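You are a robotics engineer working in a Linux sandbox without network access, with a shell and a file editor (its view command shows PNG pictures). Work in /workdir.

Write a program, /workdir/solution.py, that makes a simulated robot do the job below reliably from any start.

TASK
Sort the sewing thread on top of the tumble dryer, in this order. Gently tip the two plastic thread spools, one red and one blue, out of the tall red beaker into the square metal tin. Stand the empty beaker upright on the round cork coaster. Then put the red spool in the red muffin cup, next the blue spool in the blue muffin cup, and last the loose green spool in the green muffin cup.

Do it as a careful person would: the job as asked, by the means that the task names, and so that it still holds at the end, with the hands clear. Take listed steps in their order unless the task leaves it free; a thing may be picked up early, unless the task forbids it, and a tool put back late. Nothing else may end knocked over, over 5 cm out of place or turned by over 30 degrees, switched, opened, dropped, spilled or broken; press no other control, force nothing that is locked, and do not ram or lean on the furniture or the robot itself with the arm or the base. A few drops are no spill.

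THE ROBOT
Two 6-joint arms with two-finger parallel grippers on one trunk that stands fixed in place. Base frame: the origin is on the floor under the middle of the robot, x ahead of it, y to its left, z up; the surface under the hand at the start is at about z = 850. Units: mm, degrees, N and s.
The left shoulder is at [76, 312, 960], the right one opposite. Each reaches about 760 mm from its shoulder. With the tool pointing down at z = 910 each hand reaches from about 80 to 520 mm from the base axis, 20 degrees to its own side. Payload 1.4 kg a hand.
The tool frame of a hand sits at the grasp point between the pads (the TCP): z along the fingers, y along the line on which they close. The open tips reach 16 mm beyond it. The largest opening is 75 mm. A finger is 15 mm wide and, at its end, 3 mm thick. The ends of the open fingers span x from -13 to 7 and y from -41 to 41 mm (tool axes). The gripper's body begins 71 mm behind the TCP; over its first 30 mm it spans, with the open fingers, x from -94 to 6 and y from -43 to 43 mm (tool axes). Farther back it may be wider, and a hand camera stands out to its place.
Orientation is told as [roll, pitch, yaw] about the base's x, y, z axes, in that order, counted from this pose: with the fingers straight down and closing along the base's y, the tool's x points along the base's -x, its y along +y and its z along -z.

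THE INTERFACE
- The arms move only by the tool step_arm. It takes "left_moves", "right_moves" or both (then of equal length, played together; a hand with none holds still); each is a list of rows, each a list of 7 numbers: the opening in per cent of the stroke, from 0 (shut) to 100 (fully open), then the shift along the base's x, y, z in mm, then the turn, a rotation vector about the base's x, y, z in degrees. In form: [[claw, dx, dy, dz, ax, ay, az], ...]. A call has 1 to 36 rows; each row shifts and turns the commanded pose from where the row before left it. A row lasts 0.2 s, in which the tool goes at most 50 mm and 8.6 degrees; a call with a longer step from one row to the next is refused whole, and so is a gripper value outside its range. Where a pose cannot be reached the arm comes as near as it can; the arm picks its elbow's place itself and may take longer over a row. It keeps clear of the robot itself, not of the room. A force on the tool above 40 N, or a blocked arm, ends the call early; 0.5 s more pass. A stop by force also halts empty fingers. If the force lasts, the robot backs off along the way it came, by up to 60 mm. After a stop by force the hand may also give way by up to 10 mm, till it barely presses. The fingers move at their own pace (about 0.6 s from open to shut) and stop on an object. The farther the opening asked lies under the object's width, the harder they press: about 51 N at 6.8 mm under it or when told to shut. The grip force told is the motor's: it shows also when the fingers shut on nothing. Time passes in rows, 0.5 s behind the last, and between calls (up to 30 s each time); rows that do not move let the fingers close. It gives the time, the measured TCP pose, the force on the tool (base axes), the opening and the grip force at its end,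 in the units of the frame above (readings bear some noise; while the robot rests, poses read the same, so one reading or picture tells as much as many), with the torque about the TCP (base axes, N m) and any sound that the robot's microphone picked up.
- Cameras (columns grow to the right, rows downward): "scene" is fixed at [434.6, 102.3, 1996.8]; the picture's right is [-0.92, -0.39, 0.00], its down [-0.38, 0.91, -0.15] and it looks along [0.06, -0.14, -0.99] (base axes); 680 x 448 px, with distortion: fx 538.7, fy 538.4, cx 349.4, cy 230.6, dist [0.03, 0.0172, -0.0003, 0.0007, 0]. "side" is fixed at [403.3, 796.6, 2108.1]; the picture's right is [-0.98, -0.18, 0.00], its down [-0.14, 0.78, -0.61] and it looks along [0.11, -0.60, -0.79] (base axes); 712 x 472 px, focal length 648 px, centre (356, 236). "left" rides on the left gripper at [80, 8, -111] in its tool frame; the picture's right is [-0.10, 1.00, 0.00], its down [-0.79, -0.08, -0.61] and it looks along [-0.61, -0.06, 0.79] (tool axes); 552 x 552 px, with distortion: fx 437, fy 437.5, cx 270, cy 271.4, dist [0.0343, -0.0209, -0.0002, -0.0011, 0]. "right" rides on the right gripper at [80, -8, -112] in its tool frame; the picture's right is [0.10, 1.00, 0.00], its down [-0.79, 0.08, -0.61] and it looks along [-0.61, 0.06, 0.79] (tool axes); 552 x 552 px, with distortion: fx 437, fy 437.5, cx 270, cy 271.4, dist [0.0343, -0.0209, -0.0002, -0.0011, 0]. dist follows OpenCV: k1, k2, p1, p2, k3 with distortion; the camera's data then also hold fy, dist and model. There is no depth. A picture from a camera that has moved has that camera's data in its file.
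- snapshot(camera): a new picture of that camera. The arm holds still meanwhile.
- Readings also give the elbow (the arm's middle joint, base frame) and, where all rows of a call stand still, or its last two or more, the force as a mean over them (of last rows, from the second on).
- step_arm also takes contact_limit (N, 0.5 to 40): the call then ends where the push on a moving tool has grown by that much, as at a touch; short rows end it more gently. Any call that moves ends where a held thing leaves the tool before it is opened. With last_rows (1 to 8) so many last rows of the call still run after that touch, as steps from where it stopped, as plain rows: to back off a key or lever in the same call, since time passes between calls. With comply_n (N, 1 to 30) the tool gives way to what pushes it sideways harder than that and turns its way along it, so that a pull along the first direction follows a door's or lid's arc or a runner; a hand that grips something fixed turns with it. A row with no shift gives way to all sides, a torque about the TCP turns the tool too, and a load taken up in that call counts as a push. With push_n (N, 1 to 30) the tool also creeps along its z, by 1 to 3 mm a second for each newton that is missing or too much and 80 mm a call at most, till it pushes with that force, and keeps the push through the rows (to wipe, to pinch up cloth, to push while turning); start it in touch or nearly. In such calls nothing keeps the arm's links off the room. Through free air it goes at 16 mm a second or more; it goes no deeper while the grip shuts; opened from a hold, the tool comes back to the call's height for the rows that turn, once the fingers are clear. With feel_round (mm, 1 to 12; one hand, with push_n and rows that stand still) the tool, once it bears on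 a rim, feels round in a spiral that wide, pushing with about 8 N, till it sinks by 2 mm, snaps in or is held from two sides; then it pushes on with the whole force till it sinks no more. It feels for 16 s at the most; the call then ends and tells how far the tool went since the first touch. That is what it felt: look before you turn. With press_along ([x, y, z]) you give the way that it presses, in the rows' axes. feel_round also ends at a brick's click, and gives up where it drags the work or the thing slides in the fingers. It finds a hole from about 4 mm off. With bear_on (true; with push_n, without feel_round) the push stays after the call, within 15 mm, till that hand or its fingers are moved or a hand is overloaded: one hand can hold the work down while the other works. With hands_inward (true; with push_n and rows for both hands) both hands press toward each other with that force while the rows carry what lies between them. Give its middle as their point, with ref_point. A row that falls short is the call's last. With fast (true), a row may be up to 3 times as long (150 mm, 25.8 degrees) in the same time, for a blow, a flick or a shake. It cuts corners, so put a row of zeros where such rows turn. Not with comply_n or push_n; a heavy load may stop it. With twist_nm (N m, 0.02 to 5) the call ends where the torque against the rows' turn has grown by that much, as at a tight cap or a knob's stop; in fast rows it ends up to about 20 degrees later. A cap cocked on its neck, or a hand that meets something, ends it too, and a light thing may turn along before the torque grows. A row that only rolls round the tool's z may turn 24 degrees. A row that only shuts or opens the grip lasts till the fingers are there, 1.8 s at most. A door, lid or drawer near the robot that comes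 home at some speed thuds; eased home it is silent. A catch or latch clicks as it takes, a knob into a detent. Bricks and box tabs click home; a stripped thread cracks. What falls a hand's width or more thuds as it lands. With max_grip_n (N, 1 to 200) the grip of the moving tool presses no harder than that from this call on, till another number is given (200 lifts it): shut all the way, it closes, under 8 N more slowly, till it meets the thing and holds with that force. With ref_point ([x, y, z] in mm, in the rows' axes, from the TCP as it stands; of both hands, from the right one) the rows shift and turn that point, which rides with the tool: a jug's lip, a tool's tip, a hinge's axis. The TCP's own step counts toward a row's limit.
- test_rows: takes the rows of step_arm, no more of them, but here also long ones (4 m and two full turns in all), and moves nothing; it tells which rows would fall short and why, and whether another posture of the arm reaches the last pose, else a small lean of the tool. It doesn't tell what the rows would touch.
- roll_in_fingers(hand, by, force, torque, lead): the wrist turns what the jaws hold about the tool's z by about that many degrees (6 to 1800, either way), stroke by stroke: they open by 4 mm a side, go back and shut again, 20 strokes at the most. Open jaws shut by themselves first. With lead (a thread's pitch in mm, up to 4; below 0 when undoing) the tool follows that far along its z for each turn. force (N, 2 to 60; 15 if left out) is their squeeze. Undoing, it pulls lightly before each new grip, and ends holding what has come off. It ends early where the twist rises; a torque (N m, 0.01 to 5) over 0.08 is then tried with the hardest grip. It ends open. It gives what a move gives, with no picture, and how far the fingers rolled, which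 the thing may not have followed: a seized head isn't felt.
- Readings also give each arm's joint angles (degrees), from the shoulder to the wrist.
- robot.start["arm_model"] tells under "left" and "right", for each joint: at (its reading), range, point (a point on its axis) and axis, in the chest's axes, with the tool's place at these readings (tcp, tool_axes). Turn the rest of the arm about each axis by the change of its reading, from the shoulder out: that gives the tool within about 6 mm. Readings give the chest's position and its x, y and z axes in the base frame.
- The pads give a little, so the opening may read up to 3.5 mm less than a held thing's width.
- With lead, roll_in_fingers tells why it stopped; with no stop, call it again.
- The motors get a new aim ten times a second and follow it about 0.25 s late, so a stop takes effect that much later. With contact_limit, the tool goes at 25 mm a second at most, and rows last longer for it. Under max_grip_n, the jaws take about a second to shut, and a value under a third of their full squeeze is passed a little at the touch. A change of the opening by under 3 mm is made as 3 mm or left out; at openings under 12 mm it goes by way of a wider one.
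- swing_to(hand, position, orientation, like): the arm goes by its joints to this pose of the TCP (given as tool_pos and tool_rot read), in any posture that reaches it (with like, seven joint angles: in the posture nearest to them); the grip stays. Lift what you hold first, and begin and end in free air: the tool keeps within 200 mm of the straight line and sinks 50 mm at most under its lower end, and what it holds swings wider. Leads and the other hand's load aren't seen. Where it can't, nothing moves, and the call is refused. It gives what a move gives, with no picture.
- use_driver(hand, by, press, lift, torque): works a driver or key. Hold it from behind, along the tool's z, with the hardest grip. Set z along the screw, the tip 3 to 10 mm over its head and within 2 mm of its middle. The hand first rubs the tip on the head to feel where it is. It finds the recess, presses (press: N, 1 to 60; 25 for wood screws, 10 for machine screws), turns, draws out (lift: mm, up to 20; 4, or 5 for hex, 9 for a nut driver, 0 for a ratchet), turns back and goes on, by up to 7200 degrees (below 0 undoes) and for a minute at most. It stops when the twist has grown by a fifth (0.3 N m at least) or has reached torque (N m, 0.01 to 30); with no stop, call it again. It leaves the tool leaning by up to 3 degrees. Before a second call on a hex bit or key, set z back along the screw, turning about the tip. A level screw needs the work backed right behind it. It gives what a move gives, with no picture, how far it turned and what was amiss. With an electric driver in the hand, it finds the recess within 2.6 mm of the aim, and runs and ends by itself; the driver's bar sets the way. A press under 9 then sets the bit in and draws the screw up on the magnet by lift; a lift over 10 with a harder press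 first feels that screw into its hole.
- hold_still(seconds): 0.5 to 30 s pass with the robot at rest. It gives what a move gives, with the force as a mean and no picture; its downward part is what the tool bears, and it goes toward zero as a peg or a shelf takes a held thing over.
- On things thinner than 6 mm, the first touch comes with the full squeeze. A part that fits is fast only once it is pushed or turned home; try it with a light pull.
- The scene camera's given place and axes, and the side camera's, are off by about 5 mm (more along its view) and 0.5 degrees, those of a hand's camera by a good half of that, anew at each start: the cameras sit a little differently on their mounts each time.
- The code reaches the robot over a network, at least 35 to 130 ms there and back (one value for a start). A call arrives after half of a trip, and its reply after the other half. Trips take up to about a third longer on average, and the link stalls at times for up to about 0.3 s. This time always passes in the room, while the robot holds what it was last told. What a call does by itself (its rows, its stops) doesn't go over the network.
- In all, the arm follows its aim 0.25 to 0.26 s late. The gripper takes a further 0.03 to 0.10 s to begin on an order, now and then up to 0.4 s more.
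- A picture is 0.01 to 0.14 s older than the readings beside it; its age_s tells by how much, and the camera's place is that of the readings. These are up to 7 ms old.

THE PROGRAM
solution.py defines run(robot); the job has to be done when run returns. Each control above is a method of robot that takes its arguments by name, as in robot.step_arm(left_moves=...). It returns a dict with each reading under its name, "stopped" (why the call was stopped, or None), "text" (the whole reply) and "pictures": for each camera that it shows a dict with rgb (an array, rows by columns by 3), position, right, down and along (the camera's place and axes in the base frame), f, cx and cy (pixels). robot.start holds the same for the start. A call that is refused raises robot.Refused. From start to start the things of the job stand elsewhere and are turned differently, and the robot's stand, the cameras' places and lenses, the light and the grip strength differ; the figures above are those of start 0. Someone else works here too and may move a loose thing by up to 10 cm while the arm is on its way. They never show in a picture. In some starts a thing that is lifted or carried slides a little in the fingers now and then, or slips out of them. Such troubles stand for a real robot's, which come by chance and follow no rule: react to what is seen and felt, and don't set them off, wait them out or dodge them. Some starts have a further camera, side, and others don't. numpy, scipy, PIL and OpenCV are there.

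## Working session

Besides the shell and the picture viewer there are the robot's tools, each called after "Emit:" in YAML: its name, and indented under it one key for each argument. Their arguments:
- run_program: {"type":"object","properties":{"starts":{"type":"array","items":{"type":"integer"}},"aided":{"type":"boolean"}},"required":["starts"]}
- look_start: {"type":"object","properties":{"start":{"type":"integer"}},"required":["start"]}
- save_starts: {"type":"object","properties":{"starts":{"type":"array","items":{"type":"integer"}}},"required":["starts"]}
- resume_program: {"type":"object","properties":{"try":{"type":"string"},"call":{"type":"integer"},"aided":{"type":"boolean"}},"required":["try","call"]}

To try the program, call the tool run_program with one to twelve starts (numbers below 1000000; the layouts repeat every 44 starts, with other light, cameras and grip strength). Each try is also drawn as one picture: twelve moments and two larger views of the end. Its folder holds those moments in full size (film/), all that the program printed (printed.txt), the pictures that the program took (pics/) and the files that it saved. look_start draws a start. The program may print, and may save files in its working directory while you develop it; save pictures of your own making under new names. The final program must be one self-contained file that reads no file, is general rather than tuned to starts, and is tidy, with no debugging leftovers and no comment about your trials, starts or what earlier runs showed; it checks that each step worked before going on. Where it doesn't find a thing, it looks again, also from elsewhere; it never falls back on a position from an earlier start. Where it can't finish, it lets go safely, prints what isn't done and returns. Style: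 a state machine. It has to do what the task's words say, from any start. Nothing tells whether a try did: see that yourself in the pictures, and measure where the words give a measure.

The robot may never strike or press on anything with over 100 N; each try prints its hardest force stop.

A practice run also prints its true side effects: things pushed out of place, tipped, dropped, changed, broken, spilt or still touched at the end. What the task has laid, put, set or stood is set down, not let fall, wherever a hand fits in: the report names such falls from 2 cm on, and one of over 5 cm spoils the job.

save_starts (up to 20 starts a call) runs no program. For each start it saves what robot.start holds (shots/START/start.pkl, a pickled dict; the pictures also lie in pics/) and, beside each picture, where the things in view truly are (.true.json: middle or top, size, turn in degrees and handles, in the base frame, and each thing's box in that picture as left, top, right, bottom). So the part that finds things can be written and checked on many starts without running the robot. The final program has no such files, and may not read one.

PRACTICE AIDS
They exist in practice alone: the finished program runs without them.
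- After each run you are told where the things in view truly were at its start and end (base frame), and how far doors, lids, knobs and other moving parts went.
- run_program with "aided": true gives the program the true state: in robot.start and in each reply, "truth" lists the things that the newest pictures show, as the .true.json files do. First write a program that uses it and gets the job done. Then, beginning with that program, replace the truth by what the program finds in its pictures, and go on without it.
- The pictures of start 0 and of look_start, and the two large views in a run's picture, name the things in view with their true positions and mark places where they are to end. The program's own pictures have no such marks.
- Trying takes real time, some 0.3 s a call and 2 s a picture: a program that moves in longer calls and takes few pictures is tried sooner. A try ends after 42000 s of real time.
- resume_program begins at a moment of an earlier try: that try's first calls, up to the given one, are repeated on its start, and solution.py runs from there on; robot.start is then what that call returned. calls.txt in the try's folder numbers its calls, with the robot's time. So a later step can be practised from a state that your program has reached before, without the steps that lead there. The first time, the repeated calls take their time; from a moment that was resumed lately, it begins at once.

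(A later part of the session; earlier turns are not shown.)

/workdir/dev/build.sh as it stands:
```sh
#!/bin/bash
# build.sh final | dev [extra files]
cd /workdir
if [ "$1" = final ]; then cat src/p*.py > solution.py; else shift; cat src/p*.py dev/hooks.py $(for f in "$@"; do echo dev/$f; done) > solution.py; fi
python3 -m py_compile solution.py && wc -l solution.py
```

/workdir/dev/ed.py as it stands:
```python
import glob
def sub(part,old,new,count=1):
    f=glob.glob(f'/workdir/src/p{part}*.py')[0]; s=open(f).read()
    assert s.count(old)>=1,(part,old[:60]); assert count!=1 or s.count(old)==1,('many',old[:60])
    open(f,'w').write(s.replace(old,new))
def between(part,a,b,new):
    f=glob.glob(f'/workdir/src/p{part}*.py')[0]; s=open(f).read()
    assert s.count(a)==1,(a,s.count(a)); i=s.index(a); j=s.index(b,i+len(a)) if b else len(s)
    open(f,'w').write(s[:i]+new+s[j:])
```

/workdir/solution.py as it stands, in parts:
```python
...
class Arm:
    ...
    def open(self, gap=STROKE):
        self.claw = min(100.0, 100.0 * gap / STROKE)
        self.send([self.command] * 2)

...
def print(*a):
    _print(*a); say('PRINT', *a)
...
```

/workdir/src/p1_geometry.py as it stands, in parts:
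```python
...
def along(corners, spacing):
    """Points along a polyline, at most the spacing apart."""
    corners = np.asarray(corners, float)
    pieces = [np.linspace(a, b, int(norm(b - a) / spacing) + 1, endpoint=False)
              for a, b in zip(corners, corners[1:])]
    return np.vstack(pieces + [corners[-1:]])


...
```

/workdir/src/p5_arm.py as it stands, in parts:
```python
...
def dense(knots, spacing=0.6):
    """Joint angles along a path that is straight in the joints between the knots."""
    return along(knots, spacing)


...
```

```bash
cd /workdir; cat src/p1*.py | head -50; cat src/p5*.py
```

```text
from collections import Counter, namedtuple
from heapq import merge
from itertools import islice

import cv2
import numpy as np
from scipy.spatial.transform import Rotation

# ----------------------------------------------------------------------------------------------
# Geometry. Units are mm and degrees; a pose is a 4 x 4 matrix, and poses may come in stacks.
# ----------------------------------------------------------------------------------------------

UP = np.array([0.0, 0.0, 1.0])


def turn(axis, degrees):
    """Pose that turns about the x, y or z axis (0, 1 or 2)."""
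    angle = np.radians(np.asarray(degrees, float))
    i, j = (axis + 1) % 3, (axis + 2) % 3
    pose = np.tile(np.eye(4), angle.shape + (1, 1))
    pose[..., i, i] = pose[..., j, j] = np.cos(angle)
    pose[..., j, i] = np.sin(angle)
    pose[..., i, j] = -np.sin(angle)
    return pose


def shift(*offset):
    """Pose that shifts by x, y, z or by a vector."""
    offset = np.stack(np.broadcast_arrays(*offset), -1) if len(offset) == 3 else np.asarray(offset[0])
    pose = np.tile(np.eye(4), offset.shape[:-1] + (1, 1))
    pose[..., :3, 3] = offset
    return pose


def nudge(twist):
    """Pose from a shift and a rotation vector."""
    pose = shift(twist[..., :3])
    pose[..., :3, :3] = Rotation.from_rotvec(twist[..., 3:], degrees=True).as_matrix()
    return pose


def inverse(pose):
    return np.linalg.inv(pose)


def origin(pose):
    return pose[..., :3, 3]


def moved(pose, points):


# ----------------------------------------------------------------------------------------------
# Moving an arm with soft joints
# ----------------------------------------------------------------------------------------------

# A pace is the greatest step of a row, in mm and in degrees.
BRISK, STEADY, GENTLE, RAKING, TIPPING = (36.0, 7.0), (20.0, 5.0), (7.0, 2.5), (4.0, 2.0), (4.0, 1.0)
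# Friction makes each joint trail its command by about this much.
TRAIL = np.array([0.2, 0.64, 0.38, 0.28, 0.3, 0.25])
# The joints' errors change with the posture, most where the elbow is stretched or folded, and the
# true arm keeps up with that by only so many degrees in a row.
CREEP = 0.85
JOINT_CHOICES = np.array(grid(*[[0.0, 1.0]] * 6)).T


class Setback(Exception):
    """A step did not go as planned, and the state machine has to take stock."""


def dense(knots, spacing=0.6):
    """Joint angles along a path that is straight in the joints between the knots."""
    return along(knots, spacing)


class Arm:
    """Drives one arm along joint paths, leading each joint by as much as it trails its command."""

    def __init__(self, robot, scene, hand):
        self.robot, self.scene, self.hand = robot, scene, hand
        self.command = read_pose(robot.start, hand)
        self.lead, self.way = np.zeros(6), np.zeros(6)
        self.held, self.hold = None, None
        self.note(robot.start)
        self.claw = min(100.0, 100.0 * self.gap / STROKE)

    def note(self, reply):
        self.joints = read_joints(reply, self.hand)
        self.gap = float(reply[self.hand + "_finger_gap"])

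    @property
    def pose(self):
        return self.scene.tool(self.hand, self.joints)

    def is_at(self, joints):
        miss = step_between(tool_pose(self.hand, self.joints), tool_pose(self.hand, joints))
        return norm(miss[:3]) < 16 and norm(miss[3:]) < 5

    def is_behind(self, joints):
        """Whether the tool comes to the pose of the joint angles by going straight ahead."""
        miss = step_between(np.eye(4), inverse(tool_pose(self.hand, self.joints)) @ tool_pose(self.hand, joints))
        return norm(miss[:2]) < 14 and -10 < miss[2] < 110 and norm(miss[3:]) < 5

    def balls(self, gap=None, touch=0.0):
        """The hand and what it holds, which may sink into other things by touch."""
        balls = hand_balls(self.gap if gap is None else gap)
        return np.vstack([balls, held_balls(self.held.kind, self.hold, -touch)]) if self.held else balls

    def send(self, poses, **options):
        """Commands the poses, one to a row; raises Setback if the robot stops short."""
        for first in range(0, len(poses), 36):
            batch = [self.command, *poses[first:first + 36]]
            rows = [[self.claw, *step_between(a, b).tolist()] for a, b in zip(batch, batch[1:])]
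            reply = self.robot.step_arm(**{self.hand + "_moves": rows}, **options)
            self.note(reply)
            self.command = batch[-1]
            trouble = reply.get("stopped") or next((key for key in reply if "out of reach" in key), None)
            if trouble:
                self.command, self.lead, self.way = read_pose(reply, self.hand), np.zeros(6), np.zeros(6)
                raise Setback(f"the {self.hand} arm stopped: {trouble}")

    def follow(self, knots, pace=BRISK, **options):
        """Eases along a path of joint angles."""
        start = self.joints
        path = dense([start, *knots])
        poses = tool_pose(self.hand, path)
        turns = Rotation.from_matrix(poses[1:, :3, :3] @ np.swapaxes(poses[:-1, :3, :3], 1, 2)).magnitude()
        turns = np.maximum(np.degrees(turns), np.abs(np.diff(path[:, 2])) * (0.6 + ramp(path[1:, 2], 55.0, 30.0)))
        nudged = shift(0.1 * self.scene.belief[self.hand, "foot"]) @ poses
        errors = 10 * (solve_joints(self.hand, nudged)[0] - solve_joints(self.hand, poses)[0])
        rows = [norm(np.diff(origin(poses), axis=0)) / pace[0], turns / pace[1], np.abs(np.diff(errors, axis=0)).max(-1) / CREEP]
        done = np.r_[0.0, np.cumsum(np.max(rows, 0).clip(1e-9, 2.0))]
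        speed = np.minimum(np.arange(1, int(done[-1]) + 4), 3.0)
        speed = np.minimum(speed, speed[::-1])
        speed = np.insert(speed, len(speed) // 2, [speed.max()] * int(speed.sum() < speed.max() * done[-1]))
        stops = np.cumsum(speed) / speed.sum() * done[-1]
        aims = np.stack([np.interp(stops, done, angles) for angles in path.T], -1)
        commands = self.led(aims)
        self.send(self.bridged(tool_pose(self.hand, commands)), **options)
        self.lead = commands[-1] - self.joints

    def led(self, aims):
        """Commands for a series of joint angles: a joint that goes on a little keeps the lead it has."""
        anchor, lead, commands = self.joints, self.lead, []
        for joints, upcoming in zip(aims, [*aims[1:], aims[-1]]):
            going = np.abs(upcoming - anchor) > 0.04
            way = np.where(going, np.sign(upcoming - anchor), self.way)
            kept = (way == self.way) * np.exp(-np.abs(joints - anchor) ** 2) * np.where(lead * way > TRAIL, 1.0, 0.7)
            lead = np.where(going, way * TRAIL + kept * (lead - way * TRAIL), lead)
            self.way, anchor = way, np.where(going, joints, anchor)
            commands.append(joints + lead)
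        return np.array(commands)

    def bridged(self, poses):
        """The poses, with more between any two that lie too far apart for one row."""
        result = [self.command]
        for pose in poses:
            start = result[-1]
            step = step_between(start, pose)
            count = int(max(norm(step[:3]) / 48.0, norm(step[3:]) / 8.3)) + 1
            for share in np.arange(1, count + 1) / count:
                between = nudge(step * share)
                between[:3, :3], between[:3, 3] = between[:3, :3] @ start[:3, :3], origin(between) + origin(start)
                result.append(between)
        return result[1:]

    def settle(self, joints, within, tries=3):
        """Corrects the tool towards the pose of the joint angles, sparing joints that would have to turn back."""
        weights = np.array([1.0, 1.0, 1.0, 1.3, 1.3, 1.3])
        for _ in range(tries):
            here = tool_pose(self.hand, self.joints)
            miss = weights * step_between(here, tool_pose(self.hand, joints))
            slopes = weights * [step_between(here, pose) for pose in tool_pose(self.hand, self.joints + np.eye(6))]
            used = JOINT_CHOICES[..., None] * slopes
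            steps = np.linalg.solve(used @ np.swapaxes(used, 1, 2) + 0.5 * np.eye(6), used @ miss[:, None])[..., 0]
            doubt = np.where(steps * self.way < 0, 0.35, np.minimum(0.05 + 0.3 * np.abs(steps), 0.35)) * JOINT_CHOICES
            step = steps[np.argmin(norm(steps @ slopes - miss) ** 2 + doubt**2 @ norm(slopes) ** 2)]
            if norm(miss[:3]) < within and norm(miss[3:]) < 2.0 or not step.any():
                break
            self.follow([self.joints + step], GENTLE)

    def anchor(self):
        """In free air, sets the robot's own command to ours, from which it parts at a stop."""
        angles = Rotation.from_matrix(self.command[:3, :3] * [-1, 1, -1]).as_euler("xyz", degrees=True)
        self.note(self.robot.swing_to(hand=self.hand, position=origin(self.command).tolist(), orientation=angles.tolist(),
                                      like=np.insert(self.joints, 2, 0.0).tolist()))

    def wait(self, seconds):
        self.note(self.robot.hold_still(seconds=seconds))

    def open(self, gap=STROKE):
        self.claw = min(100.0, 100.0 * gap / STROKE)
        self.send([self.command] * 2)

    def close(self, force):
        self.claw = 0.0
        self.send([self.command] * 5, max_grip_n=force)
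```

```bash
cd /workdir; grep -n "#" src/p*.py | grep -v "# ---" | cut -c1-170; grep -n "dense(" src/*.py | cut -c1-140; grep -n "def along" -A10 src/p1*.py; awk 'length>135 {c++} END {print c}' src/p*.py; python3 -m pyflakes solution.py 2>&1 | head
```

```text
src/p1_geometry.py:10:# Geometry. Units are mm and degrees; a pose is a 4 x 4 matrix, and poses may come in stacks.
src/p1_geometry.py:102:# Arm kinematics
src/p1_geometry.py:110:# With its third joint below this the arm is nearly stretched, and sways.
src/p2_models.py:4:# Shapes of the things and of the hand
src/p2_models.py:27:# Each shape is a union of convex parts. A spool's origin is its middle, the others' their foot.
src/p2_models.py:37:# A few corners of each shape, for quick work on many poses.
src/p2_models.py:83:# A finger's edges in the tool frame, y counted outwards from its pad.
src/p2_models.py:90:# Balls (x, y, z, radius) that cover the gripper's body, the camera and the camera's stick.
src/p3_vision.py:4:# Vision: colour evidence, silhouette search and outline tracing
src/p4_scene.py:4:# The scene: one estimate of the things' places, the cameras' errors and the arms' errors
src/p5_arm.py:4:# Moving an arm with soft joints
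src/p5_arm.py:7:# A pace is the greatest step of a row, in mm and in degrees.
src/p5_arm.py:9:# Friction makes each joint trail its command by about this much.
src/p5_arm.py:11:# The joints' errors change with the posture, most where the elbow is stretched or folded, and the
src/p5_arm.py:12:# true arm keeps up with that by only so many degrees in a row.
src/p6_planner.py:4:# Planning: clear paths, viewpoints, grips, the pour and places to set things down
src/p6_planner.py:9:# Heights are known best, so room above a floor counts several times; a lying spool rolls aside.
src/p7_job.py:4:# The job
src/p7_job.py:45:    # What is left to do ------------------------------------------------------------------------
src/p7_job.py:59:    # Looking -----------------------------------------------------------------------------------
src/p7_job.py:117:    # Moving ------------------------------------------------------------------------------------
src/p7_job.py:233:    # States ------------------------------------------------------------------------------------
src/p5_arm.py:21:def dense(knots, spacing=0.6):
src/p5_arm.py:75:        path = dense([start, *knots])
src/p6_planner.py:64:            room = self.room(arm, dense([chain[-1], higher], 1.0), balls)
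src/p6_planner.py:76:            path = dense([up[i], down[j]], 1.2)
src/p6_planner.py:90:        rooms = [self.room(arm, dense([arm.joints, goal], 0.5), arm.balls(), skip).clip(None, 5.0) for goal in goals]
src/p6_planner.py:118:                    if possible.all() and self.room(arm, dense(way), balls, skip).min() >= min(clearance - 1, need + 2
93:def along(corners, spacing):
94-    """Points along a polyline, at most the spacing apart."""
95-    corners = np.asarray(corners, float)
96-    pieces = [np.linspace(a, b, int(norm(b - a) / spacing) + 1, endpoint=False)
97-              for a, b in zip(corners, corners[1:])]
98-    return np.vstack(pieces + [corners[-1:]])
99-
100-
101-# ----------------------------------------------------------------------------------------------
102-# Arm kinematics
103-# ----------------------------------------------------------------------------------------------
python3.13: No module named pyflakes
```

```bash
cd /workdir; dev/build.sh final; python3 - <<'EOF'
import ast,re
s=open('/workdir/solution.py').read(); t=ast.parse(s)
names=[n.name for n in ast.walk(t) if isinstance(n,(ast.FunctionDef,ast.ClassDef))]+[x.id for n in t.body if isinstance(n,ast.Assign) for tg in n.targets for x in ast.walk(tg) if isinstance(x,ast.Name)]
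print([n for n in set(names) if len(re.findall(r'\b'+n+r'\b',s))<2])
for n in ast.walk(t):
    if isinstance(n,ast.FunctionDef):
        used={x.id for x in ast.walk(n) if isinstance(x,ast.Name) and isinstance(x.ctx,ast.Load)}
        un=[a.arg for a in n.args.args if a.arg not in used and a.arg!='self']+[x.id for x in ast.walk(n) if isinstance(x,ast.Name) and isinstance(x.ctx,ast.Store) and x.id not in used and x.id!='_']
        if un: print(n.name,un)
EOF
sed -n 1,60p src/p2*.py
```

```text
1975 solution.py
['__getitem__']


# ----------------------------------------------------------------------------------------------
# Shapes of the things and of the hand
# ----------------------------------------------------------------------------------------------

TOP = 850.0
BEAKER_HEIGHT, BEAKER_FOOT, BEAKER_MOUTH = 130.0, 30.0, 39.8
CUP_HEIGHT, CUP_FOOT, CUP_MOUTH, CUP_FLOOR = 30.5, 22.2, 33.0, 3.0
SPOOL_HALF, SPOOL_FLANGE, SPOOL_WAIST = 20.0, 13.9, 11.9
COASTER_HEIGHT, COASTER_RADIUS = 5.0, 44.7
TIN_HEIGHT, TIN_HALF, TIN_CORNER, TIN_WALL = 50.0, 100.0, 12.0, 4.0
STROKE = 75.0


def cone(low, high, low_radius, high_radius, rings=2, count=32):
    return np.vstack([ring(radius, height, count) for radius, height in
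                      np.linspace([low_radius, low], [high_radius, high], rings)])


def tin_rim(height):
    corner = ring(TIN_CORNER, height, 16)[:5] + [TIN_HALF - TIN_CORNER, TIN_HALF - TIN_CORNER, 0.0]
    corners = moved(turn(2, [0, 90, 180, 270]), corner).reshape(-1, 3)
    return along(np.vstack([corners, corners[:1]]), 20.0)[:-1]


# Each shape is a union of convex parts. A spool's origin is its middle, the others' their foot.
PARTS = {
    "beaker": [cone(0.0, BEAKER_HEIGHT, BEAKER_FOOT, BEAKER_MOUTH, rings=6)],
    "cup": [cone(0.0, CUP_HEIGHT, CUP_FOOT, CUP_MOUTH)],
    "coaster": [cone(0.0, COASTER_HEIGHT, COASTER_RADIUS, COASTER_RADIUS)],
    "tin": [np.vstack([tin_rim(0.0), tin_rim(TIN_HEIGHT)])],
    "spool": [cone(-SPOOL_HALF, 2.8 - SPOOL_HALF, SPOOL_FLANGE, SPOOL_FLANGE),
              cone(SPOOL_HALF - 2.8, SPOOL_HALF, SPOOL_FLANGE, SPOOL_FLANGE),
              cone(2.0 - SPOOL_HALF, SPOOL_HALF - 2.0, SPOOL_WAIST, SPOOL_WAIST)],
}
# A few corners of each shape, for quick work on many poses.
SKETCH = {
    "beaker": cone(0.0, BEAKER_HEIGHT, BEAKER_FOOT, BEAKER_MOUTH, count=16),
    "cup": cone(0.0, CUP_HEIGHT, CUP_FOOT, CUP_MOUTH, count=16),
    "coaster": cone(0.0, COASTER_HEIGHT, COASTER_RADIUS, COASTER_RADIUS, count=16),
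    "tin": np.array(grid([-TIN_HALF, TIN_HALF], [-TIN_HALF, TIN_HALF], [0.0, TIN_HEIGHT])).T,
    "spool": cone(-SPOOL_HALF, SPOOL_HALF, SPOOL_FLANGE, SPOOL_FLANGE, count=12),
}
SKIN = {
    "beaker": cone(0.0, BEAKER_HEIGHT, BEAKER_FOOT, BEAKER_MOUTH, rings=12, count=16),
    "spool": cone(-SPOOL_HALF, SPOOL_HALF, SPOOL_FLANGE, SPOOL_FLANGE, rings=5, count=12),
    "tin": np.vstack([tin_rim(3.0), tin_rim(28.0), tin_rim(TIN_HEIGHT)]),
}
CUP_CONTENTS = cone(CUP_HEIGHT, 50.0, CUP_MOUTH, CUP_MOUTH + 2.0)
TIN_FACE = np.array(grid([TIN_HALF], np.linspace(-TIN_HALF, TIN_HALF, 21), [0.0, TIN_HEIGHT])).T


def outside(sideways, upwards):
    """Signed distance to a solid from the distances to its side and to its end."""
    return (np.hypot(np.maximum(sideways, 0), np.maximum(upwards, 0))
            + np.minimum(np.maximum(sideways, upwards), 0))


def beyond_tin_wall(points):
```

```bash
cd /workdir/dev; cat > e_tmp.py <<'EOF'
from ed import *
between(5,'def dense(knots','class Arm:','')
sub(5,"path = dense([start, *knots])","path = along([self.joints, *knots], 0.6)")
sub(5,"        start = self.joints\n        path","        path")
sub(6,"dense([chain[-1], higher], 1.0)","along([chain[-1], higher], 1.0)")
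sub(6,"dense([up[i], down[j]], 1.2)","along([up[i], down[j]], 1.2)")
sub(6,"dense([arm.joints, goal], 0.5)","along([arm.joints, goal], 0.5)")
sub(6,"dense(way)","along(way, 0.6)")
sub(1,"from collections import Counter, namedtuple\n",'''"""Sorts the sewing thread on top of the tumble dryer.

The left hand tips the red and the blue spool out of the beaker into the tin and stands the beaker
on the coaster; the right hand then puts the red, the blue and the green spool in their cups.

Picture traces the things' outlines, Scene fuses them into one estimate of the things' places and
the arms' errors, Planner finds clear moves in that estimate, Arm drives them, and Job is the state
machine that goes through the steps and checks each of them.
"""

from collections import Counter, namedtuple
''')
EOF
python3 e_tmp.py; rm e_tmp.py; grep -n "dense" *.py ../src/*.py | head; sed -n 15,24p ../src/p5*.py; grep -n "def follow" -A8 ../src/p5*.py | grep -n "start"; cd ..; dev/build.sh final; cd dev; timeout 550 python3 mock.py 3 11 2>&1 | tail -4; python3 -c "
import random; random.seed(7)
lay=[l for l in range(44) if l!=17]; random.shuffle(lay)
print([44*random.randrange(2000,22000)+l for l in lay])"
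```

```text
class Setback(Exception):
    """A step did not go as planned, and the state machine has to take stock."""


class Arm:
    """Drives one arm along joint paths, leading each joint by as much as it trails its command."""

    def __init__(self, robot, scene, hand):
1979 solution.py
Done.
3 BPStpctpctpc. ['lip 23 [-24. -33.] flow 46', 'r d0 z32', 'b d0 z32', 'g d1 z32'] tin 0 calls 71 looks 38 t 159 cpu 8
Done.
11 DBPStpctFtpctpcR. ['lip 15 [-30.  -9.] flow -107', 'r d0 z31', 'b d0 z32', 'g d0 z32'] tin 0 calls 96 looks 50 t 219 cpu 24
[624902, 228453, 877748, 178528, 901734, 173948, 384922, 803719, 854623, 704521, 540931, 759305, 932236, 741356, 609355, 520193, 446172, 347183, 439934, 206035, 916206, 520891, 845197, 801841, 583238, 735136, 503147, 966007, 193542, 258226, 826132, 690846, 325833, 581185, 307160, 792992, 695998, 144531, 199896, 892631, 914170, 540329, 578401]
```

Emit:
run_program:
  starts: [624902,228453,877748,178528,901734,173948,384922,803719,854623,704521,540931,759305]

```text
start 624902: the program ran to its end; ended at 194 s after 122 calls; force stops 0; side effects: none; picture: runs/022_start624902/film.png
truly, at the start (base frame, mm): plastic beaker middle [522.0, 131.0, 915.0], turned 31.0 degrees; square cake tin middle [502.0, -42.0, 875.0], turned -91.0 degrees; coaster middle [386.0, 120.0, 852.0], turned 0.0 degrees; thread spool middle [511.0, 124.0, 875.0], turned 25.0 degrees; silicone muffin cup middle [376.0, -240.0, 866.0], turned 0.0 degrees; thread spool middle [534.0, 137.0, 878.0], turned 26.0 degrees; silicone muffin cup middle [497.0, -235.0, 866.0], turned 110.0 degrees; thread spool middle [451.0, -324.0, 870.0], turned 151.0 degrees; silicone muffin cup middle [600.0, -293.0, 866.0], turned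 -34.0 degrees; tumble dryer start button middle [344.0, -325.0, 760.0], slid to -0.0 (shut 0.0, open 2.0); tumble dryer power button middle [344.0, -220.0, 760.0], slid to -0.0 (shut 0.0, open 2.0); tumble dryer program dial middle [336.0, -65.0, 776.0], turned to -0.0 degrees (shut 0.0, open 315.0); washing machine soap drawer middle [447.0, -504.0, 770.0], slid to 0.0 (shut 0.0, open 200.0); linen napkin middle [521.0, 471.0, 914.0], its own corners [[363.0, 294.0, 916.0], [686.0, 315.0, 915.0], [672.0, 637.0, 917.0], [349.0, 617.0, 915.0]], 100% lying open; laundry cabinet right drawer middle [504.0, 497.0, 778.0], slid to 0.0 (shut 0.0, open 370.0); gym towel middle [590.0, -560.0, 856.0], its own corners [[802.0, -637.0, 853.0], [802.0, -630.0, 859.0], [381.0, -630.0, 859.0], [381.0, -634.0, 853.0]], 52% lying open
truly, at the end (base frame, mm): plastic beaker middle [379.0, 122.0, 920.0], turned 15.0 degrees; square cake tin middle [502.0, -42.0, 875.0], turned -91.0 degrees; coaster middle [386.0, 120.0, 852.0], turned 0.0 degrees; thread spool middle [376.0, -240.0, 872.0], turned -60.0 degrees; silicone muffin cup middle [376.0, -240.0, 866.0], turned 0.0 degrees; thread spool middle [497.0, -236.0, 873.0], turned -81.0 degrees; silicone muffin cup middle [497.0, -235.0, 866.0], turned 109.0 degrees; thread spool middle [604.0, -290.0, 875.0], turned 156.0 degrees; silicone muffin cup middle [600.0, -293.0, 866.0], turned -35.0 degrees; linen napkin middle [521.0, 471.0, 914.0], its own corners [[363.0, 294.0, 916.0], [686.0, 315.0, 915.0], [672.0, 637.0, 917.0], [349.0, 617.0, 915.0]], 100% lying open; tumble dryer water tank middle [418.0, 118.0, 768.0], slid to 0.0 (shut 0.0, open 200.0); tumble dryer program dial middle [336.0, -65.0, 776.0], turned to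 -0.0 degrees (shut 0.0, open 315.0); washing machine soap drawer middle [447.0, -504.0, 770.0], slid to 0.0 (shut 0.0, open 200.0); laundry cabinet right drawer middle [504.0, 497.0, 778.0], slid to 0.0 (shut 0.0, open 370.0); gym towel middle [590.0, -560.0, 856.0], its own corners [[802.0, -637.0, 853.0], [802.0, -630.0, 859.0], [381.0, -630.0, 859.0], [381.0, -634.0, 853.0]], 52% lying open
truly, parts that move: tumble dryer start button slides from 0 (shut) to 2 (open) mm: -0 at the start, -0 to -0 on the way, -0 at the end; tumble dryer power button slides from 0 (shut) to 2 (open) mm: -0 at the start, -0 to -0 on the way, -0 at the end; tumble dryer program dial turns from 0 (shut) to 315 (open) degrees: -0 at the start, -0 to -0 on the way, -0 at the end; washing machine soap drawer slides from 0 (shut) to 200 (open) mm: 0 at the start, 0 to 0 on the way, 0 at the end; laundry cabinet right drawer slides from 0 (shut) to 370 (open) mm: 0 at the start, 0 to 0 on the way, 0 at the end; tumble dryer water tank slides from 0 (shut) to 200 (open) mm: 0 at the start, 0 to 0 on the way, 0 at the end; washing machine program dial turns from 0 (shut) to 315 (open) degrees: -0 at the start, -0 to -0 on the way, -0 at the end
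Done.

start 228453: the program ran to its end; ended at 266 s after 150 calls; force stops 0; side effects: none; picture: runs/022_start228453/film.png
truly, at the start (base frame, mm): plastic beaker middle [721.0, 212.0, 915.0], turned 103.0 degrees; square cake tin middle [571.0, -16.0, 875.0], turned 4.0 degrees; coaster middle [451.0, 222.0, 852.0], turned 172.0 degrees; thread spool middle [724.0, 200.0, 875.0], turned 111.0 degrees; silicone muffin cup middle [471.0, -178.0, 866.0], turned -11.0 degrees; thread spool middle [718.0, 226.0, 877.0], turned 110.0 degrees; silicone muffin cup middle [633.0, -180.0, 866.0], turned 144.0 degrees; thread spool middle [416.0, -270.0, 870.0], turned -99.0 degrees; silicone muffin cup middle [693.0, -288.0, 866.0], turned 37.0 degrees; tumble dryer start button middle [394.0, -275.0, 760.0], slid to -0.0 (shut 0.0, open 2.0); tumble dryer power button middle [394.0, -170.0, 760.0], slid to -0.0 (shut 0.0, open 2.0); tumble dryer water tank middle [468.0, 168.0, 768.0], slid to 0.0 (shut 0.0, open 200.0); washing machine soap drawer middle [497.0, -454.0, 770.0], slid to 0.0 (shut 0.0, open 200.0); tumble dryer program dial middle [386.0, -15.0, 776.0], turned to -0.0 degrees (shut 0.0, open 315.0); linen napkin middle [571.0, 521.0, 914.0], its own corners [[413.0, 344.0, 916.0], [736.0, 365.0, 915.0], [722.0, 687.0, 917.0], [399.0, 667.0, 915.0]], 100% lying open; laundry cabinet right drawer middle [554.0, 547.0, 778.0], slid to 0.0 (shut 0.0, open 370.0)
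truly, at the end (base frame, mm): plastic beaker middle [451.0, 221.0, 920.0], turned 90.0 degrees; square cake tin middle [571.0, -16.0, 875.0], turned 4.0 degrees; coaster middle [451.0, 222.0, 852.0], turned 171.0 degrees; thread spool middle [471.0, -178.0, 873.0], turned -88.0 degrees; silicone muffin cup middle [471.0, -178.0, 866.0], turned -11.0 degrees; thread spool middle [633.0, -180.0, 872.0], turned 115.0 degrees; silicone muffin cup middle [633.0, -180.0, 866.0], turned 144.0 degrees; thread spool middle [691.0, -287.0, 875.0], turned -148.0 degrees; silicone muffin cup middle [692.0, -288.0, 866.0], turned 35.0 degrees; tumble dryer power button middle [394.0, -170.0, 760.0], slid to -0.0 (shut 0.0, open 2.0); tumble dryer water tank middle [468.0, 168.0, 768.0], slid to 0.0 (shut 0.0, open 200.0); washing machine soap drawer middle [497.0, -454.0, 770.0], slid to 0.0 (shut 0.0, open 200.0); linen napkin middle [571.0, 521.0, 914.0], its own corners [[413.0, 344.0, 916.0], [736.0, 365.0, 915.0], [722.0, 687.0, 917.0], [399.0, 667.0, 915.0]], 100% lying open; tumble dryer program dial middle [386.0, -15.0, 776.0], turned to -0.0 degrees (shut 0.0, open 315.0); washing machine program dial middle [406.0, -635.0, 776.0], turned to -0.0 degrees (shut 0.0, open 315.0)
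truly, parts that move: tumble dryer start button slides from 0 (shut) to 2 (open) mm: -0 at the start, -0 to -0 on the way, -0 at the end; tumble dryer power button slides from 0 (shut) to 2 (open) mm: -0 at the start, -0 to -0 on the way, -0 at the end; tumble dryer water tank slides from 0 (shut) to 200 (open) mm: 0 at the start, 0 to 0 on the way, 0 at the end; washing machine soap drawer slides from 0 (shut) to 200 (open) mm: 0 at the start, 0 to 0 on the way, 0 at the end; tumble dryer program dial turns from 0 (shut) to 315 (open) degrees: -0 at the start, -0 to -0 on the way, -0 at the end; laundry cabinet right drawer slides from 0 (shut) to 370 (open) mm: 0 at the start, 0 to 0 on the way, 0 at the end; washing machine program dial turns from 0 (shut) to 315 (open) degrees: -0 at the start, -0 to -0 on the way, -0 at the end; iron heat dial turns from 0 (shut) to 270 (open) degrees: 0 at the start, 0 to 0 on the way, 0 at the end
Done.

start 877748: the program ran to its end; ended at 265 s after 142 calls; force stops 0; side effects: none; picture: runs/022_start877748/film.png
truly, at the start (base frame, mm): plastic beaker middle [675.0, 253.0, 915.0], turned -167.0 degrees; square cake tin middle [560.0, 48.0, 875.0], turned 102.0 degrees; coaster middle [468.0, 247.0, 852.0], turned 88.0 degrees; thread spool middle [687.0, 256.0, 875.0], turned -159.0 degrees; silicone muffin cup middle [533.0, -143.0, 866.0], turned 72.0 degrees; thread spool middle [661.0, 250.0, 877.0], turned -160.0 degrees; silicone muffin cup middle [646.0, -124.0, 866.0], turned -101.0 degrees; thread spool middle [602.0, -247.0, 870.0], turned -133.0 degrees; silicone muffin cup middle [744.0, -208.0, 866.0], turned 157.0 degrees; tumble dryer start button middle [344.0, -225.0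, 760.0], slid to -0.0 (shut 0.0, open 2.0); washing machine soap drawer middle [447.0, -404.0, 770.0], slid to 0.0 (shut 0.0, open 200.0); gym towel middle [590.0, -460.0, 856.0], its own corners [[802.0, -537.0, 853.0], [802.0, -530.0, 859.0], [381.0, -530.0, 859.0], [381.0, -534.0, 853.0]], 52% lying open; linen napkin middle [521.0, 571.0, 914.0], its own corners [[363.0, 394.0, 916.0], [686.0, 415.0, 915.0], [672.0, 737.0, 917.0], [349.0, 717.0, 915.0]], 100% lying open; laundry cabinet right drawer middle [504.0, 597.0, 778.0], slid to 0.0 (shut 0.0, open 370.0); washing machine program dial middle [356.0, -585.0, 776.0], turned to -0.0 degrees (shut 0.0, open 315.0); tumble dryer water tank middle [418.0, 218.0, 768.0], slid to 0.0 (shut 0.0, open 200.0)
truly, at the end (base frame, mm): plastic beaker middle [472.0, 246.0, 920.0], turned -179.0 degrees; square cake tin middle [560.0, 48.0, 875.0], turned 102.0 degrees; coaster middle [468.0, 247.0, 852.0], turned 88.0 degrees; thread spool middle [533.0, -144.0, 873.0], turned -44.0 degrees; silicone muffin cup middle [533.0, -143.0, 866.0], turned 72.0 degrees; thread spool middle [646.0, -123.0, 873.0], turned 113.0 degrees; silicone muffin cup middle [646.0, -124.0, 866.0], turned -101.0 degrees; thread spool middle [743.0, -210.0, 875.0], turned -75.0 degrees; silicone muffin cup middle [745.0, -209.0, 866.0], turned 154.0 degrees; tumble dryer water tank middle [418.0, 218.0, 768.0], slid to 0.0 (shut 0.0, open 200.0); washing machine soap drawer middle [447.0, -404.0, 770.0], slid to 0.0 (shut 0.0, open 200.0); tumble dryer power button middle [344.0, -120.0, 760.0], slid to -0.0 (shut 0.0, open 2.0); linen napkin middle [521.0, 571.0, 914.0], its own corners [[363.0, 394.0, 916.0], [686.0, 415.0, 915.0],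 [672.0, 737.0, 917.0], [349.0, 717.0, 915.0]], 100% lying open; tumble dryer program dial middle [336.0, 35.0, 776.0], turned to -0.0 degrees (shut 0.0, open 315.0); gym towel middle [590.0, -460.0, 856.0], its own corners [[802.0, -537.0, 853.0], [802.0, -530.0, 859.0], [381.0, -530.0, 859.0], [381.0, -534.0, 853.0]], 52% lying open; washing machine program dial middle [356.0, -585.0, 776.0], turned to -0.0 degrees (shut 0.0, open 315.0)
truly, parts that move: tumble dryer start button slides from 0 (shut) to 2 (open) mm: -0 at the start, -0 to -0 on the way, -0 at the end; washing machine soap drawer slides from 0 (shut) to 200 (open) mm: 0 at the start, 0 to 0 on the way, 0 at the end; laundry cabinet right drawer slides from 0 (shut) to 370 (open) mm: 0 at the start, 0 to 0 on the way, 0 at the end; washing machine program dial turns from 0 (shut) to 315 (open) degrees: -0 at the start, -0 to -0 on the way, -0 at the end; tumble dryer water tank slides from 0 (shut) to 200 (open) mm: 0 at the start, 0 to 0 on the way, 0 at the end; tumble dryer program dial turns from 0 (shut) to 315 (open) degrees: -0 at the start, -0 to -0 on the way, -0 at the end; tumble dryer power button slides from 0 (shut) to 2 (open) mm: -0 at the start, -0 to -0 on the way, -0 at the end; iron heat dial turns from 0 (shut) to 270 (open) degrees: 0 at the start, 0 to 0 on the way, 0 at the end
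Done.

start 178528: the program ran to its end; ended at 340 s after 198 calls; force stops 0; side effects: none; picture: runs/022_start178528/film.png
truly, at the start (base frame, mm): plastic beaker middle [709.0, 334.0, 915.0], turned 152.0 degrees; square cake tin middle [586.0, 80.0, 875.0], turned 0.0 degrees; coaster middle [573.0, 261.0, 852.0], turned -48.0 degrees; thread spool middle [720.0, 328.0, 875.0], turned 160.0 degrees; silicone muffin cup middle [484.0, -90.0, 866.0], turned -139.0 degrees; thread spool middle [696.0, 340.0, 877.0], turned 160.0 degrees; silicone muffin cup middle [585.0, -89.0, 866.0], turned -112.0 degrees; thread spool middle [546.0, -185.0, 870.0], turned 54.0 degrees; silicone muffin cup middle [685.0, -169.0, 866.0], turned 97.0 degrees; tumble dryer water tank middle [368.0, 268.0, 768.0], slid to 0.0 (shut 0.0, open 200.0); washing machine soap drawer middle [397.0, -354.0, 770.0], slid to 0.0 (shut 0.0, open 200.0); gym towel middle [540.0, -410.0, 856.0], its own corners [[752.0, -487.0, 853.0], [752.0, -480.0, 859.0], [331.0, -480.0, 859.0], [331.0, -484.0, 853.0]], 52% lying open; tumble dryer program dial middle [286.0, 85.0, 776.0], turned to -0.0 degrees (shut 0.0, open 315.0); washing machine program dial middle [306.0, -535.0, 776.0], turned to -0.0 degrees (shut 0.0, open 315.0); linen napkin middle [471.0, 621.0, 914.0], its own corners [[313.0, 444.0, 916.0], [636.0, 465.0, 915.0], [622.0, 787.0, 917.0], [299.0, 767.0, 915.0]], 100% lying open; laundry pod middle [448.0, -651.0, 857.0], turned 91.0 degrees
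truly, at the end (base frame, mm): plastic beaker middle [573.0, 261.0, 920.0], turned 128.0 degrees; square cake tin middle [586.0, 80.0, 875.0], turned 2.0 degrees; coaster middle [573.0, 261.0, 852.0], turned -48.0 degrees; thread spool middle [485.0, -89.0, 872.0], turned -36.0 degrees; silicone muffin cup middle [485.0, -89.0, 866.0], turned -140.0 degrees; thread spool middle [585.0, -89.0, 873.0], turned 151.0 degrees; silicone muffin cup middle [585.0, -89.0, 866.0], turned -112.0 degrees; thread spool middle [687.0, -165.0, 875.0], turned 9.0 degrees; silicone muffin cup middle [685.0, -169.0, 866.0], turned 97.0 degrees; tumble dryer water tank middle [368.0, 268.0, 768.0], slid to 0.0 (shut 0.0, open 200.0); washing machine soap drawer middle [397.0, -354.0, 770.0], slid to 0.0 (shut 0.0, open 200.0); gym towel middle [540.0, -410.0, 856.0], its own corners [[752.0, -487.0, 853.0], [752.0, -480.0, 859.0], [331.0, -480.0, 859.0], [331.0, -484.0, 853.0]], 52% lying open; tumble dryer program dial middle [286.0, 85.0, 776.0], turned to -0.0 degrees (shut 0.0, open 315.0); washing machine program dial middle [306.0, -535.0, 776.0], turned to -0.0 degrees (shut 0.0, open 315.0); linen napkin middle [471.0, 621.0, 914.0], its own corners [[313.0, 444.0, 916.0], [636.0, 465.0, 915.0], [622.0, 787.0, 917.0], [299.0, 767.0, 915.0]], 100% lying open; laundry pod middle [398.0, -651.0, 859.0], turned 60.0 degrees
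truly, parts that move: tumble dryer water tank slides from 0 (shut) to 200 (open) mm: 0 at the start, 0 to 0 on the way, 0 at the end; washing machine soap drawer slides from 0 (shut) to 200 (open) mm: 0 at the start, 0 to 0 on the way, 0 at the end; tumble dryer program dial turns from 0 (shut) to 315 (open) degrees: -0 at the start, -0 to -0 on the way, -0 at the end; washing machine program dial turns from 0 (shut) to 315 (open) degrees: -0 at the start, -0 to -0 on the way, -0 at the end; iron heat dial turns from 0 (shut) to 270 (open) degrees: 0 at the start, 0 to 0 on the way, 0 at the end
Done.

start 901734: the program ran to its end; ended at 374 s after 232 calls; force stops 0; side effects: none; picture: runs/022_start901734/film.png
truly, at the start (base frame, mm): plastic beaker middle [716.0, 262.0, 915.0], turned -128.0 degrees; square cake tin middle [733.0, 86.0, 875.0], turned 174.0 degrees; coaster middle [530.0, 250.0, 852.0], turned -70.0 degrees; thread spool middle [724.0, 272.0, 875.0], turned -120.0 degrees; silicone muffin cup middle [550.0, -85.0, 866.0], turned -90.0 degrees; thread spool middle [707.0, 251.0, 877.0], turned -121.0 degrees; silicone muffin cup middle [653.0, -94.0, 866.0], turned 22.0 degrees; thread spool middle [566.0, -167.0, 870.0], turned 118.0 degrees; silicone muffin cup middle [757.0, -142.0, 866.0], turned -150.0 degrees; tumble dryer water tank middle [368.0, 268.0, 768.0], slid to 0.0 (shut 0.0, open 200.0); washing machine soap drawer middle [397.0, -354.0, 770.0], slid to 0.0 (shut 0.0, open 200.0); gym towel middle [540.0, -410.0, 856.0], its own corners [[752.0, -487.0, 853.0], [752.0, -480.0, 859.0], [331.0, -480.0, 859.0], [331.0, -484.0, 853.0]], 52% lying open; tumble dryer program dial middle [286.0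, 85.0, 776.0], turned to -0.0 degrees (shut 0.0, open 315.0); linen napkin middle [471.0, 621.0, 914.0], its own corners [[313.0, 444.0, 916.0], [636.0, 465.0, 915.0], [622.0, 787.0, 917.0], [299.0, 767.0, 915.0]], 100% lying open; laundry cabinet right drawer middle [454.0, 647.0, 778.0], slid to 0.0 (shut 0.0, open 370.0)
truly, at the end (base frame, mm): plastic beaker middle [536.0, 250.0, 920.0], turned -151.0 degrees; square cake tin middle [730.0, 90.0, 875.0], turned 177.0 degrees; coaster middle [530.0, 250.0, 852.0], turned -70.0 degrees; thread spool middle [549.0, -85.0, 872.0], turned -106.0 degrees; silicone muffin cup middle [549.0, -85.0, 866.0], turned -88.0 degrees; thread spool middle [652.0, -94.0, 873.0], turned 140.0 degrees; silicone muffin cup middle [652.0, -94.0, 866.0], turned 21.0 degrees; thread spool middle [762.0, -141.0, 875.0], turned 56.0 degrees; silicone muffin cup middle [757.0, -142.0, 866.0], turned -150.0 degrees; tumble dryer water tank middle [368.0, 268.0, 768.0], slid to 0.0 (shut 0.0, open 200.0); washing machine soap drawer middle [397.0, -354.0, 770.0], slid to 0.0 (shut 0.0, open 200.0); gym towel middle [540.0, -410.0, 856.0], its own corners [[752.0, -487.0, 853.0], [752.0, -480.0, 859.0], [331.0, -480.0, 859.0], [331.0, -484.0, 853.0]], 52% lying open; tumble dryer program dial middle [286.0, 85.0, 776.0], turned to -0.0 degrees (shut 0.0, open 315.0); washing machine program dial middle [306.0, -535.0, 776.0], turned to -0.0 degrees (shut 0.0, open 315.0); tumble dryer power button middle [294.0, -70.0, 760.0], slid to -0.0 (shut 0.0, open 2.0); linen napkin middle [471.0, 621.0, 914.0], its own corners [[313.0, 444.0, 916.0], [636.0, 465.0, 915.0], [622.0, 787.0, 917.0], [299.0, 767.0, 915.0]], 100% lying open
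truly, parts that move: tumble dryer water tank slides from 0 (shut) to 200 (open) mm: 0 at the start, 0 to 0 on the way, 0 at the end; washing machine soap drawer slides from 0 (shut) to 200 (open) mm: 0 at the start, 0 to 0 on the way, 0 at the end; tumble dryer program dial turns from 0 (shut) to 315 (open) degrees: -0 at the start, -0 to -0 on the way, -0 at the end; laundry cabinet right drawer slides from 0 (shut) to 370 (open) mm: 0 at the start, 0 to 0 on the way, 0 at the end; washing machine program dial turns from 0 (shut) to 315 (open) degrees: -0 at the start, -0 to -0 on the way, -0 at the end; tumble dryer power button slides from 0 (shut) to 2 (open) mm: -0 at the start, -0 to -0 on the way, -0 at the end
Setback: something is in the way of the grip on the tin
Done.

start 173948: the program ran to its end; ended at 240 s after 132 calls; force stops 0; side effects: none; picture: runs/022_start173948/film.png
truly, at the start (base frame, mm): plastic beaker middle [623.0, 284.0, 915.0], turned 84.0 degrees; square cake tin middle [504.0, 96.0, 875.0], turned 88.0 degrees; coaster middle [463.0, 300.0, 852.0], turned 45.0 degrees; thread spool middle [622.0, 271.0, 875.0], turned 92.0 degrees; silicone muffin cup middle [472.0, -95.0, 866.0], turned 152.0 degrees; thread spool middle [625.0, 298.0, 877.0], turned 91.0 degrees; silicone muffin cup middle [573.0, -72.0, 866.0], turned -86.0 degrees; thread spool middle [439.0, -203.0, 870.0], turned -90.0 degrees; silicone muffin cup middle [787.0, -124.0, 866.0], turned -30.0 degrees; tumble dryer water tank middle [368.0, 268.0, 768.0], slid to 0.0 (shut 0.0, open 200.0); washing machine soap drawer middle [397.0, -354.0, 770.0], slid to 0.0 (shut 0.0, open 200.0); gym towel middle [540.0, -410.0, 856.0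], its own corners [[752.0, -487.0, 853.0], [752.0, -480.0, 859.0], [331.0, -480.0, 859.0], [331.0, -484.0, 853.0]], 52% lying open; tumble dryer program dial middle [286.0, 85.0, 776.0], turned to -0.0 degrees (shut 0.0, open 315.0); washing machine program dial middle [306.0, -535.0, 776.0], turned to -0.0 degrees (shut 0.0, open 315.0); linen napkin middle [471.0, 621.0, 914.0], its own corners [[313.0, 444.0, 916.0], [636.0, 465.0, 915.0], [622.0, 787.0, 917.0], [299.0, 767.0, 915.0]], 100% lying open
truly, at the end (base frame, mm): plastic beaker middle [464.0, 298.0, 920.0], turned 120.0 degrees; square cake tin middle [504.0, 95.0, 875.0], turned 87.0 degrees; coaster middle [463.0, 300.0, 852.0], turned 45.0 degrees; thread spool middle [472.0, -95.0, 873.0], turned 147.0 degrees; silicone muffin cup middle [472.0, -95.0, 866.0], turned 153.0 degrees; thread spool middle [572.0, -72.0, 872.0], turned 146.0 degrees; silicone muffin cup middle [573.0, -72.0, 866.0], turned -86.0 degrees; thread spool middle [792.0, -120.0, 875.0], turned -103.0 degrees; silicone muffin cup middle [787.0, -124.0, 866.0], turned -30.0 degrees; tumble dryer water tank middle [368.0, 268.0, 768.0], slid to 0.0 (shut 0.0, open 200.0); washing machine soap drawer middle [397.0, -354.0, 770.0], slid to 0.0 (shut 0.0, open 200.0); gym towel middle [540.0, -410.0, 856.0], its own corners [[752.0, -487.0, 853.0], [752.0, -480.0, 859.0], [331.0, -480.0, 859.0], [331.0, -484.0, 853.0]], 52% lying open; tumble dryer program dial middle [286.0, 85.0, 776.0], turned to -0.0 degrees (shut 0.0, open 315.0); washing machine program dial middle [306.0, -535.0, 776.0], turned to -0.0 degrees (shut 0.0, open 315.0); tumble dryer power button middle [294.0, -70.0, 760.0], slid to -0.0 (shut 0.0, open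 2.0); linen napkin middle [471.0, 621.0, 914.0], its own corners [[313.0, 444.0, 916.0], [636.0, 465.0, 915.0], [622.0, 787.0, 917.0], [299.0, 767.0, 915.0]], 100% lying open
truly, parts that move: tumble dryer water tank slides from 0 (shut) to 200 (open) mm: 0 at the start, 0 to 0 on the way, 0 at the end; washing machine soap drawer slides from 0 (shut) to 200 (open) mm: 0 at the start, 0 to 0 on the way, 0 at the end; tumble dryer program dial turns from 0 (shut) to 315 (open) degrees: -0 at the start, -0 to -0 on the way, -0 at the end; washing machine program dial turns from 0 (shut) to 315 (open) degrees: -0 at the start, -0 to -0 on the way, -0 at the end; tumble dryer power button slides from 0 (shut) to 2 (open) mm: -0 at the start, -0 to -0 on the way, -0 at the end
Done.

start 384922: the program ran to its end; ended at 237 s after 142 calls; force stops 0; side effects: none; picture: runs/022_start384922/film.png
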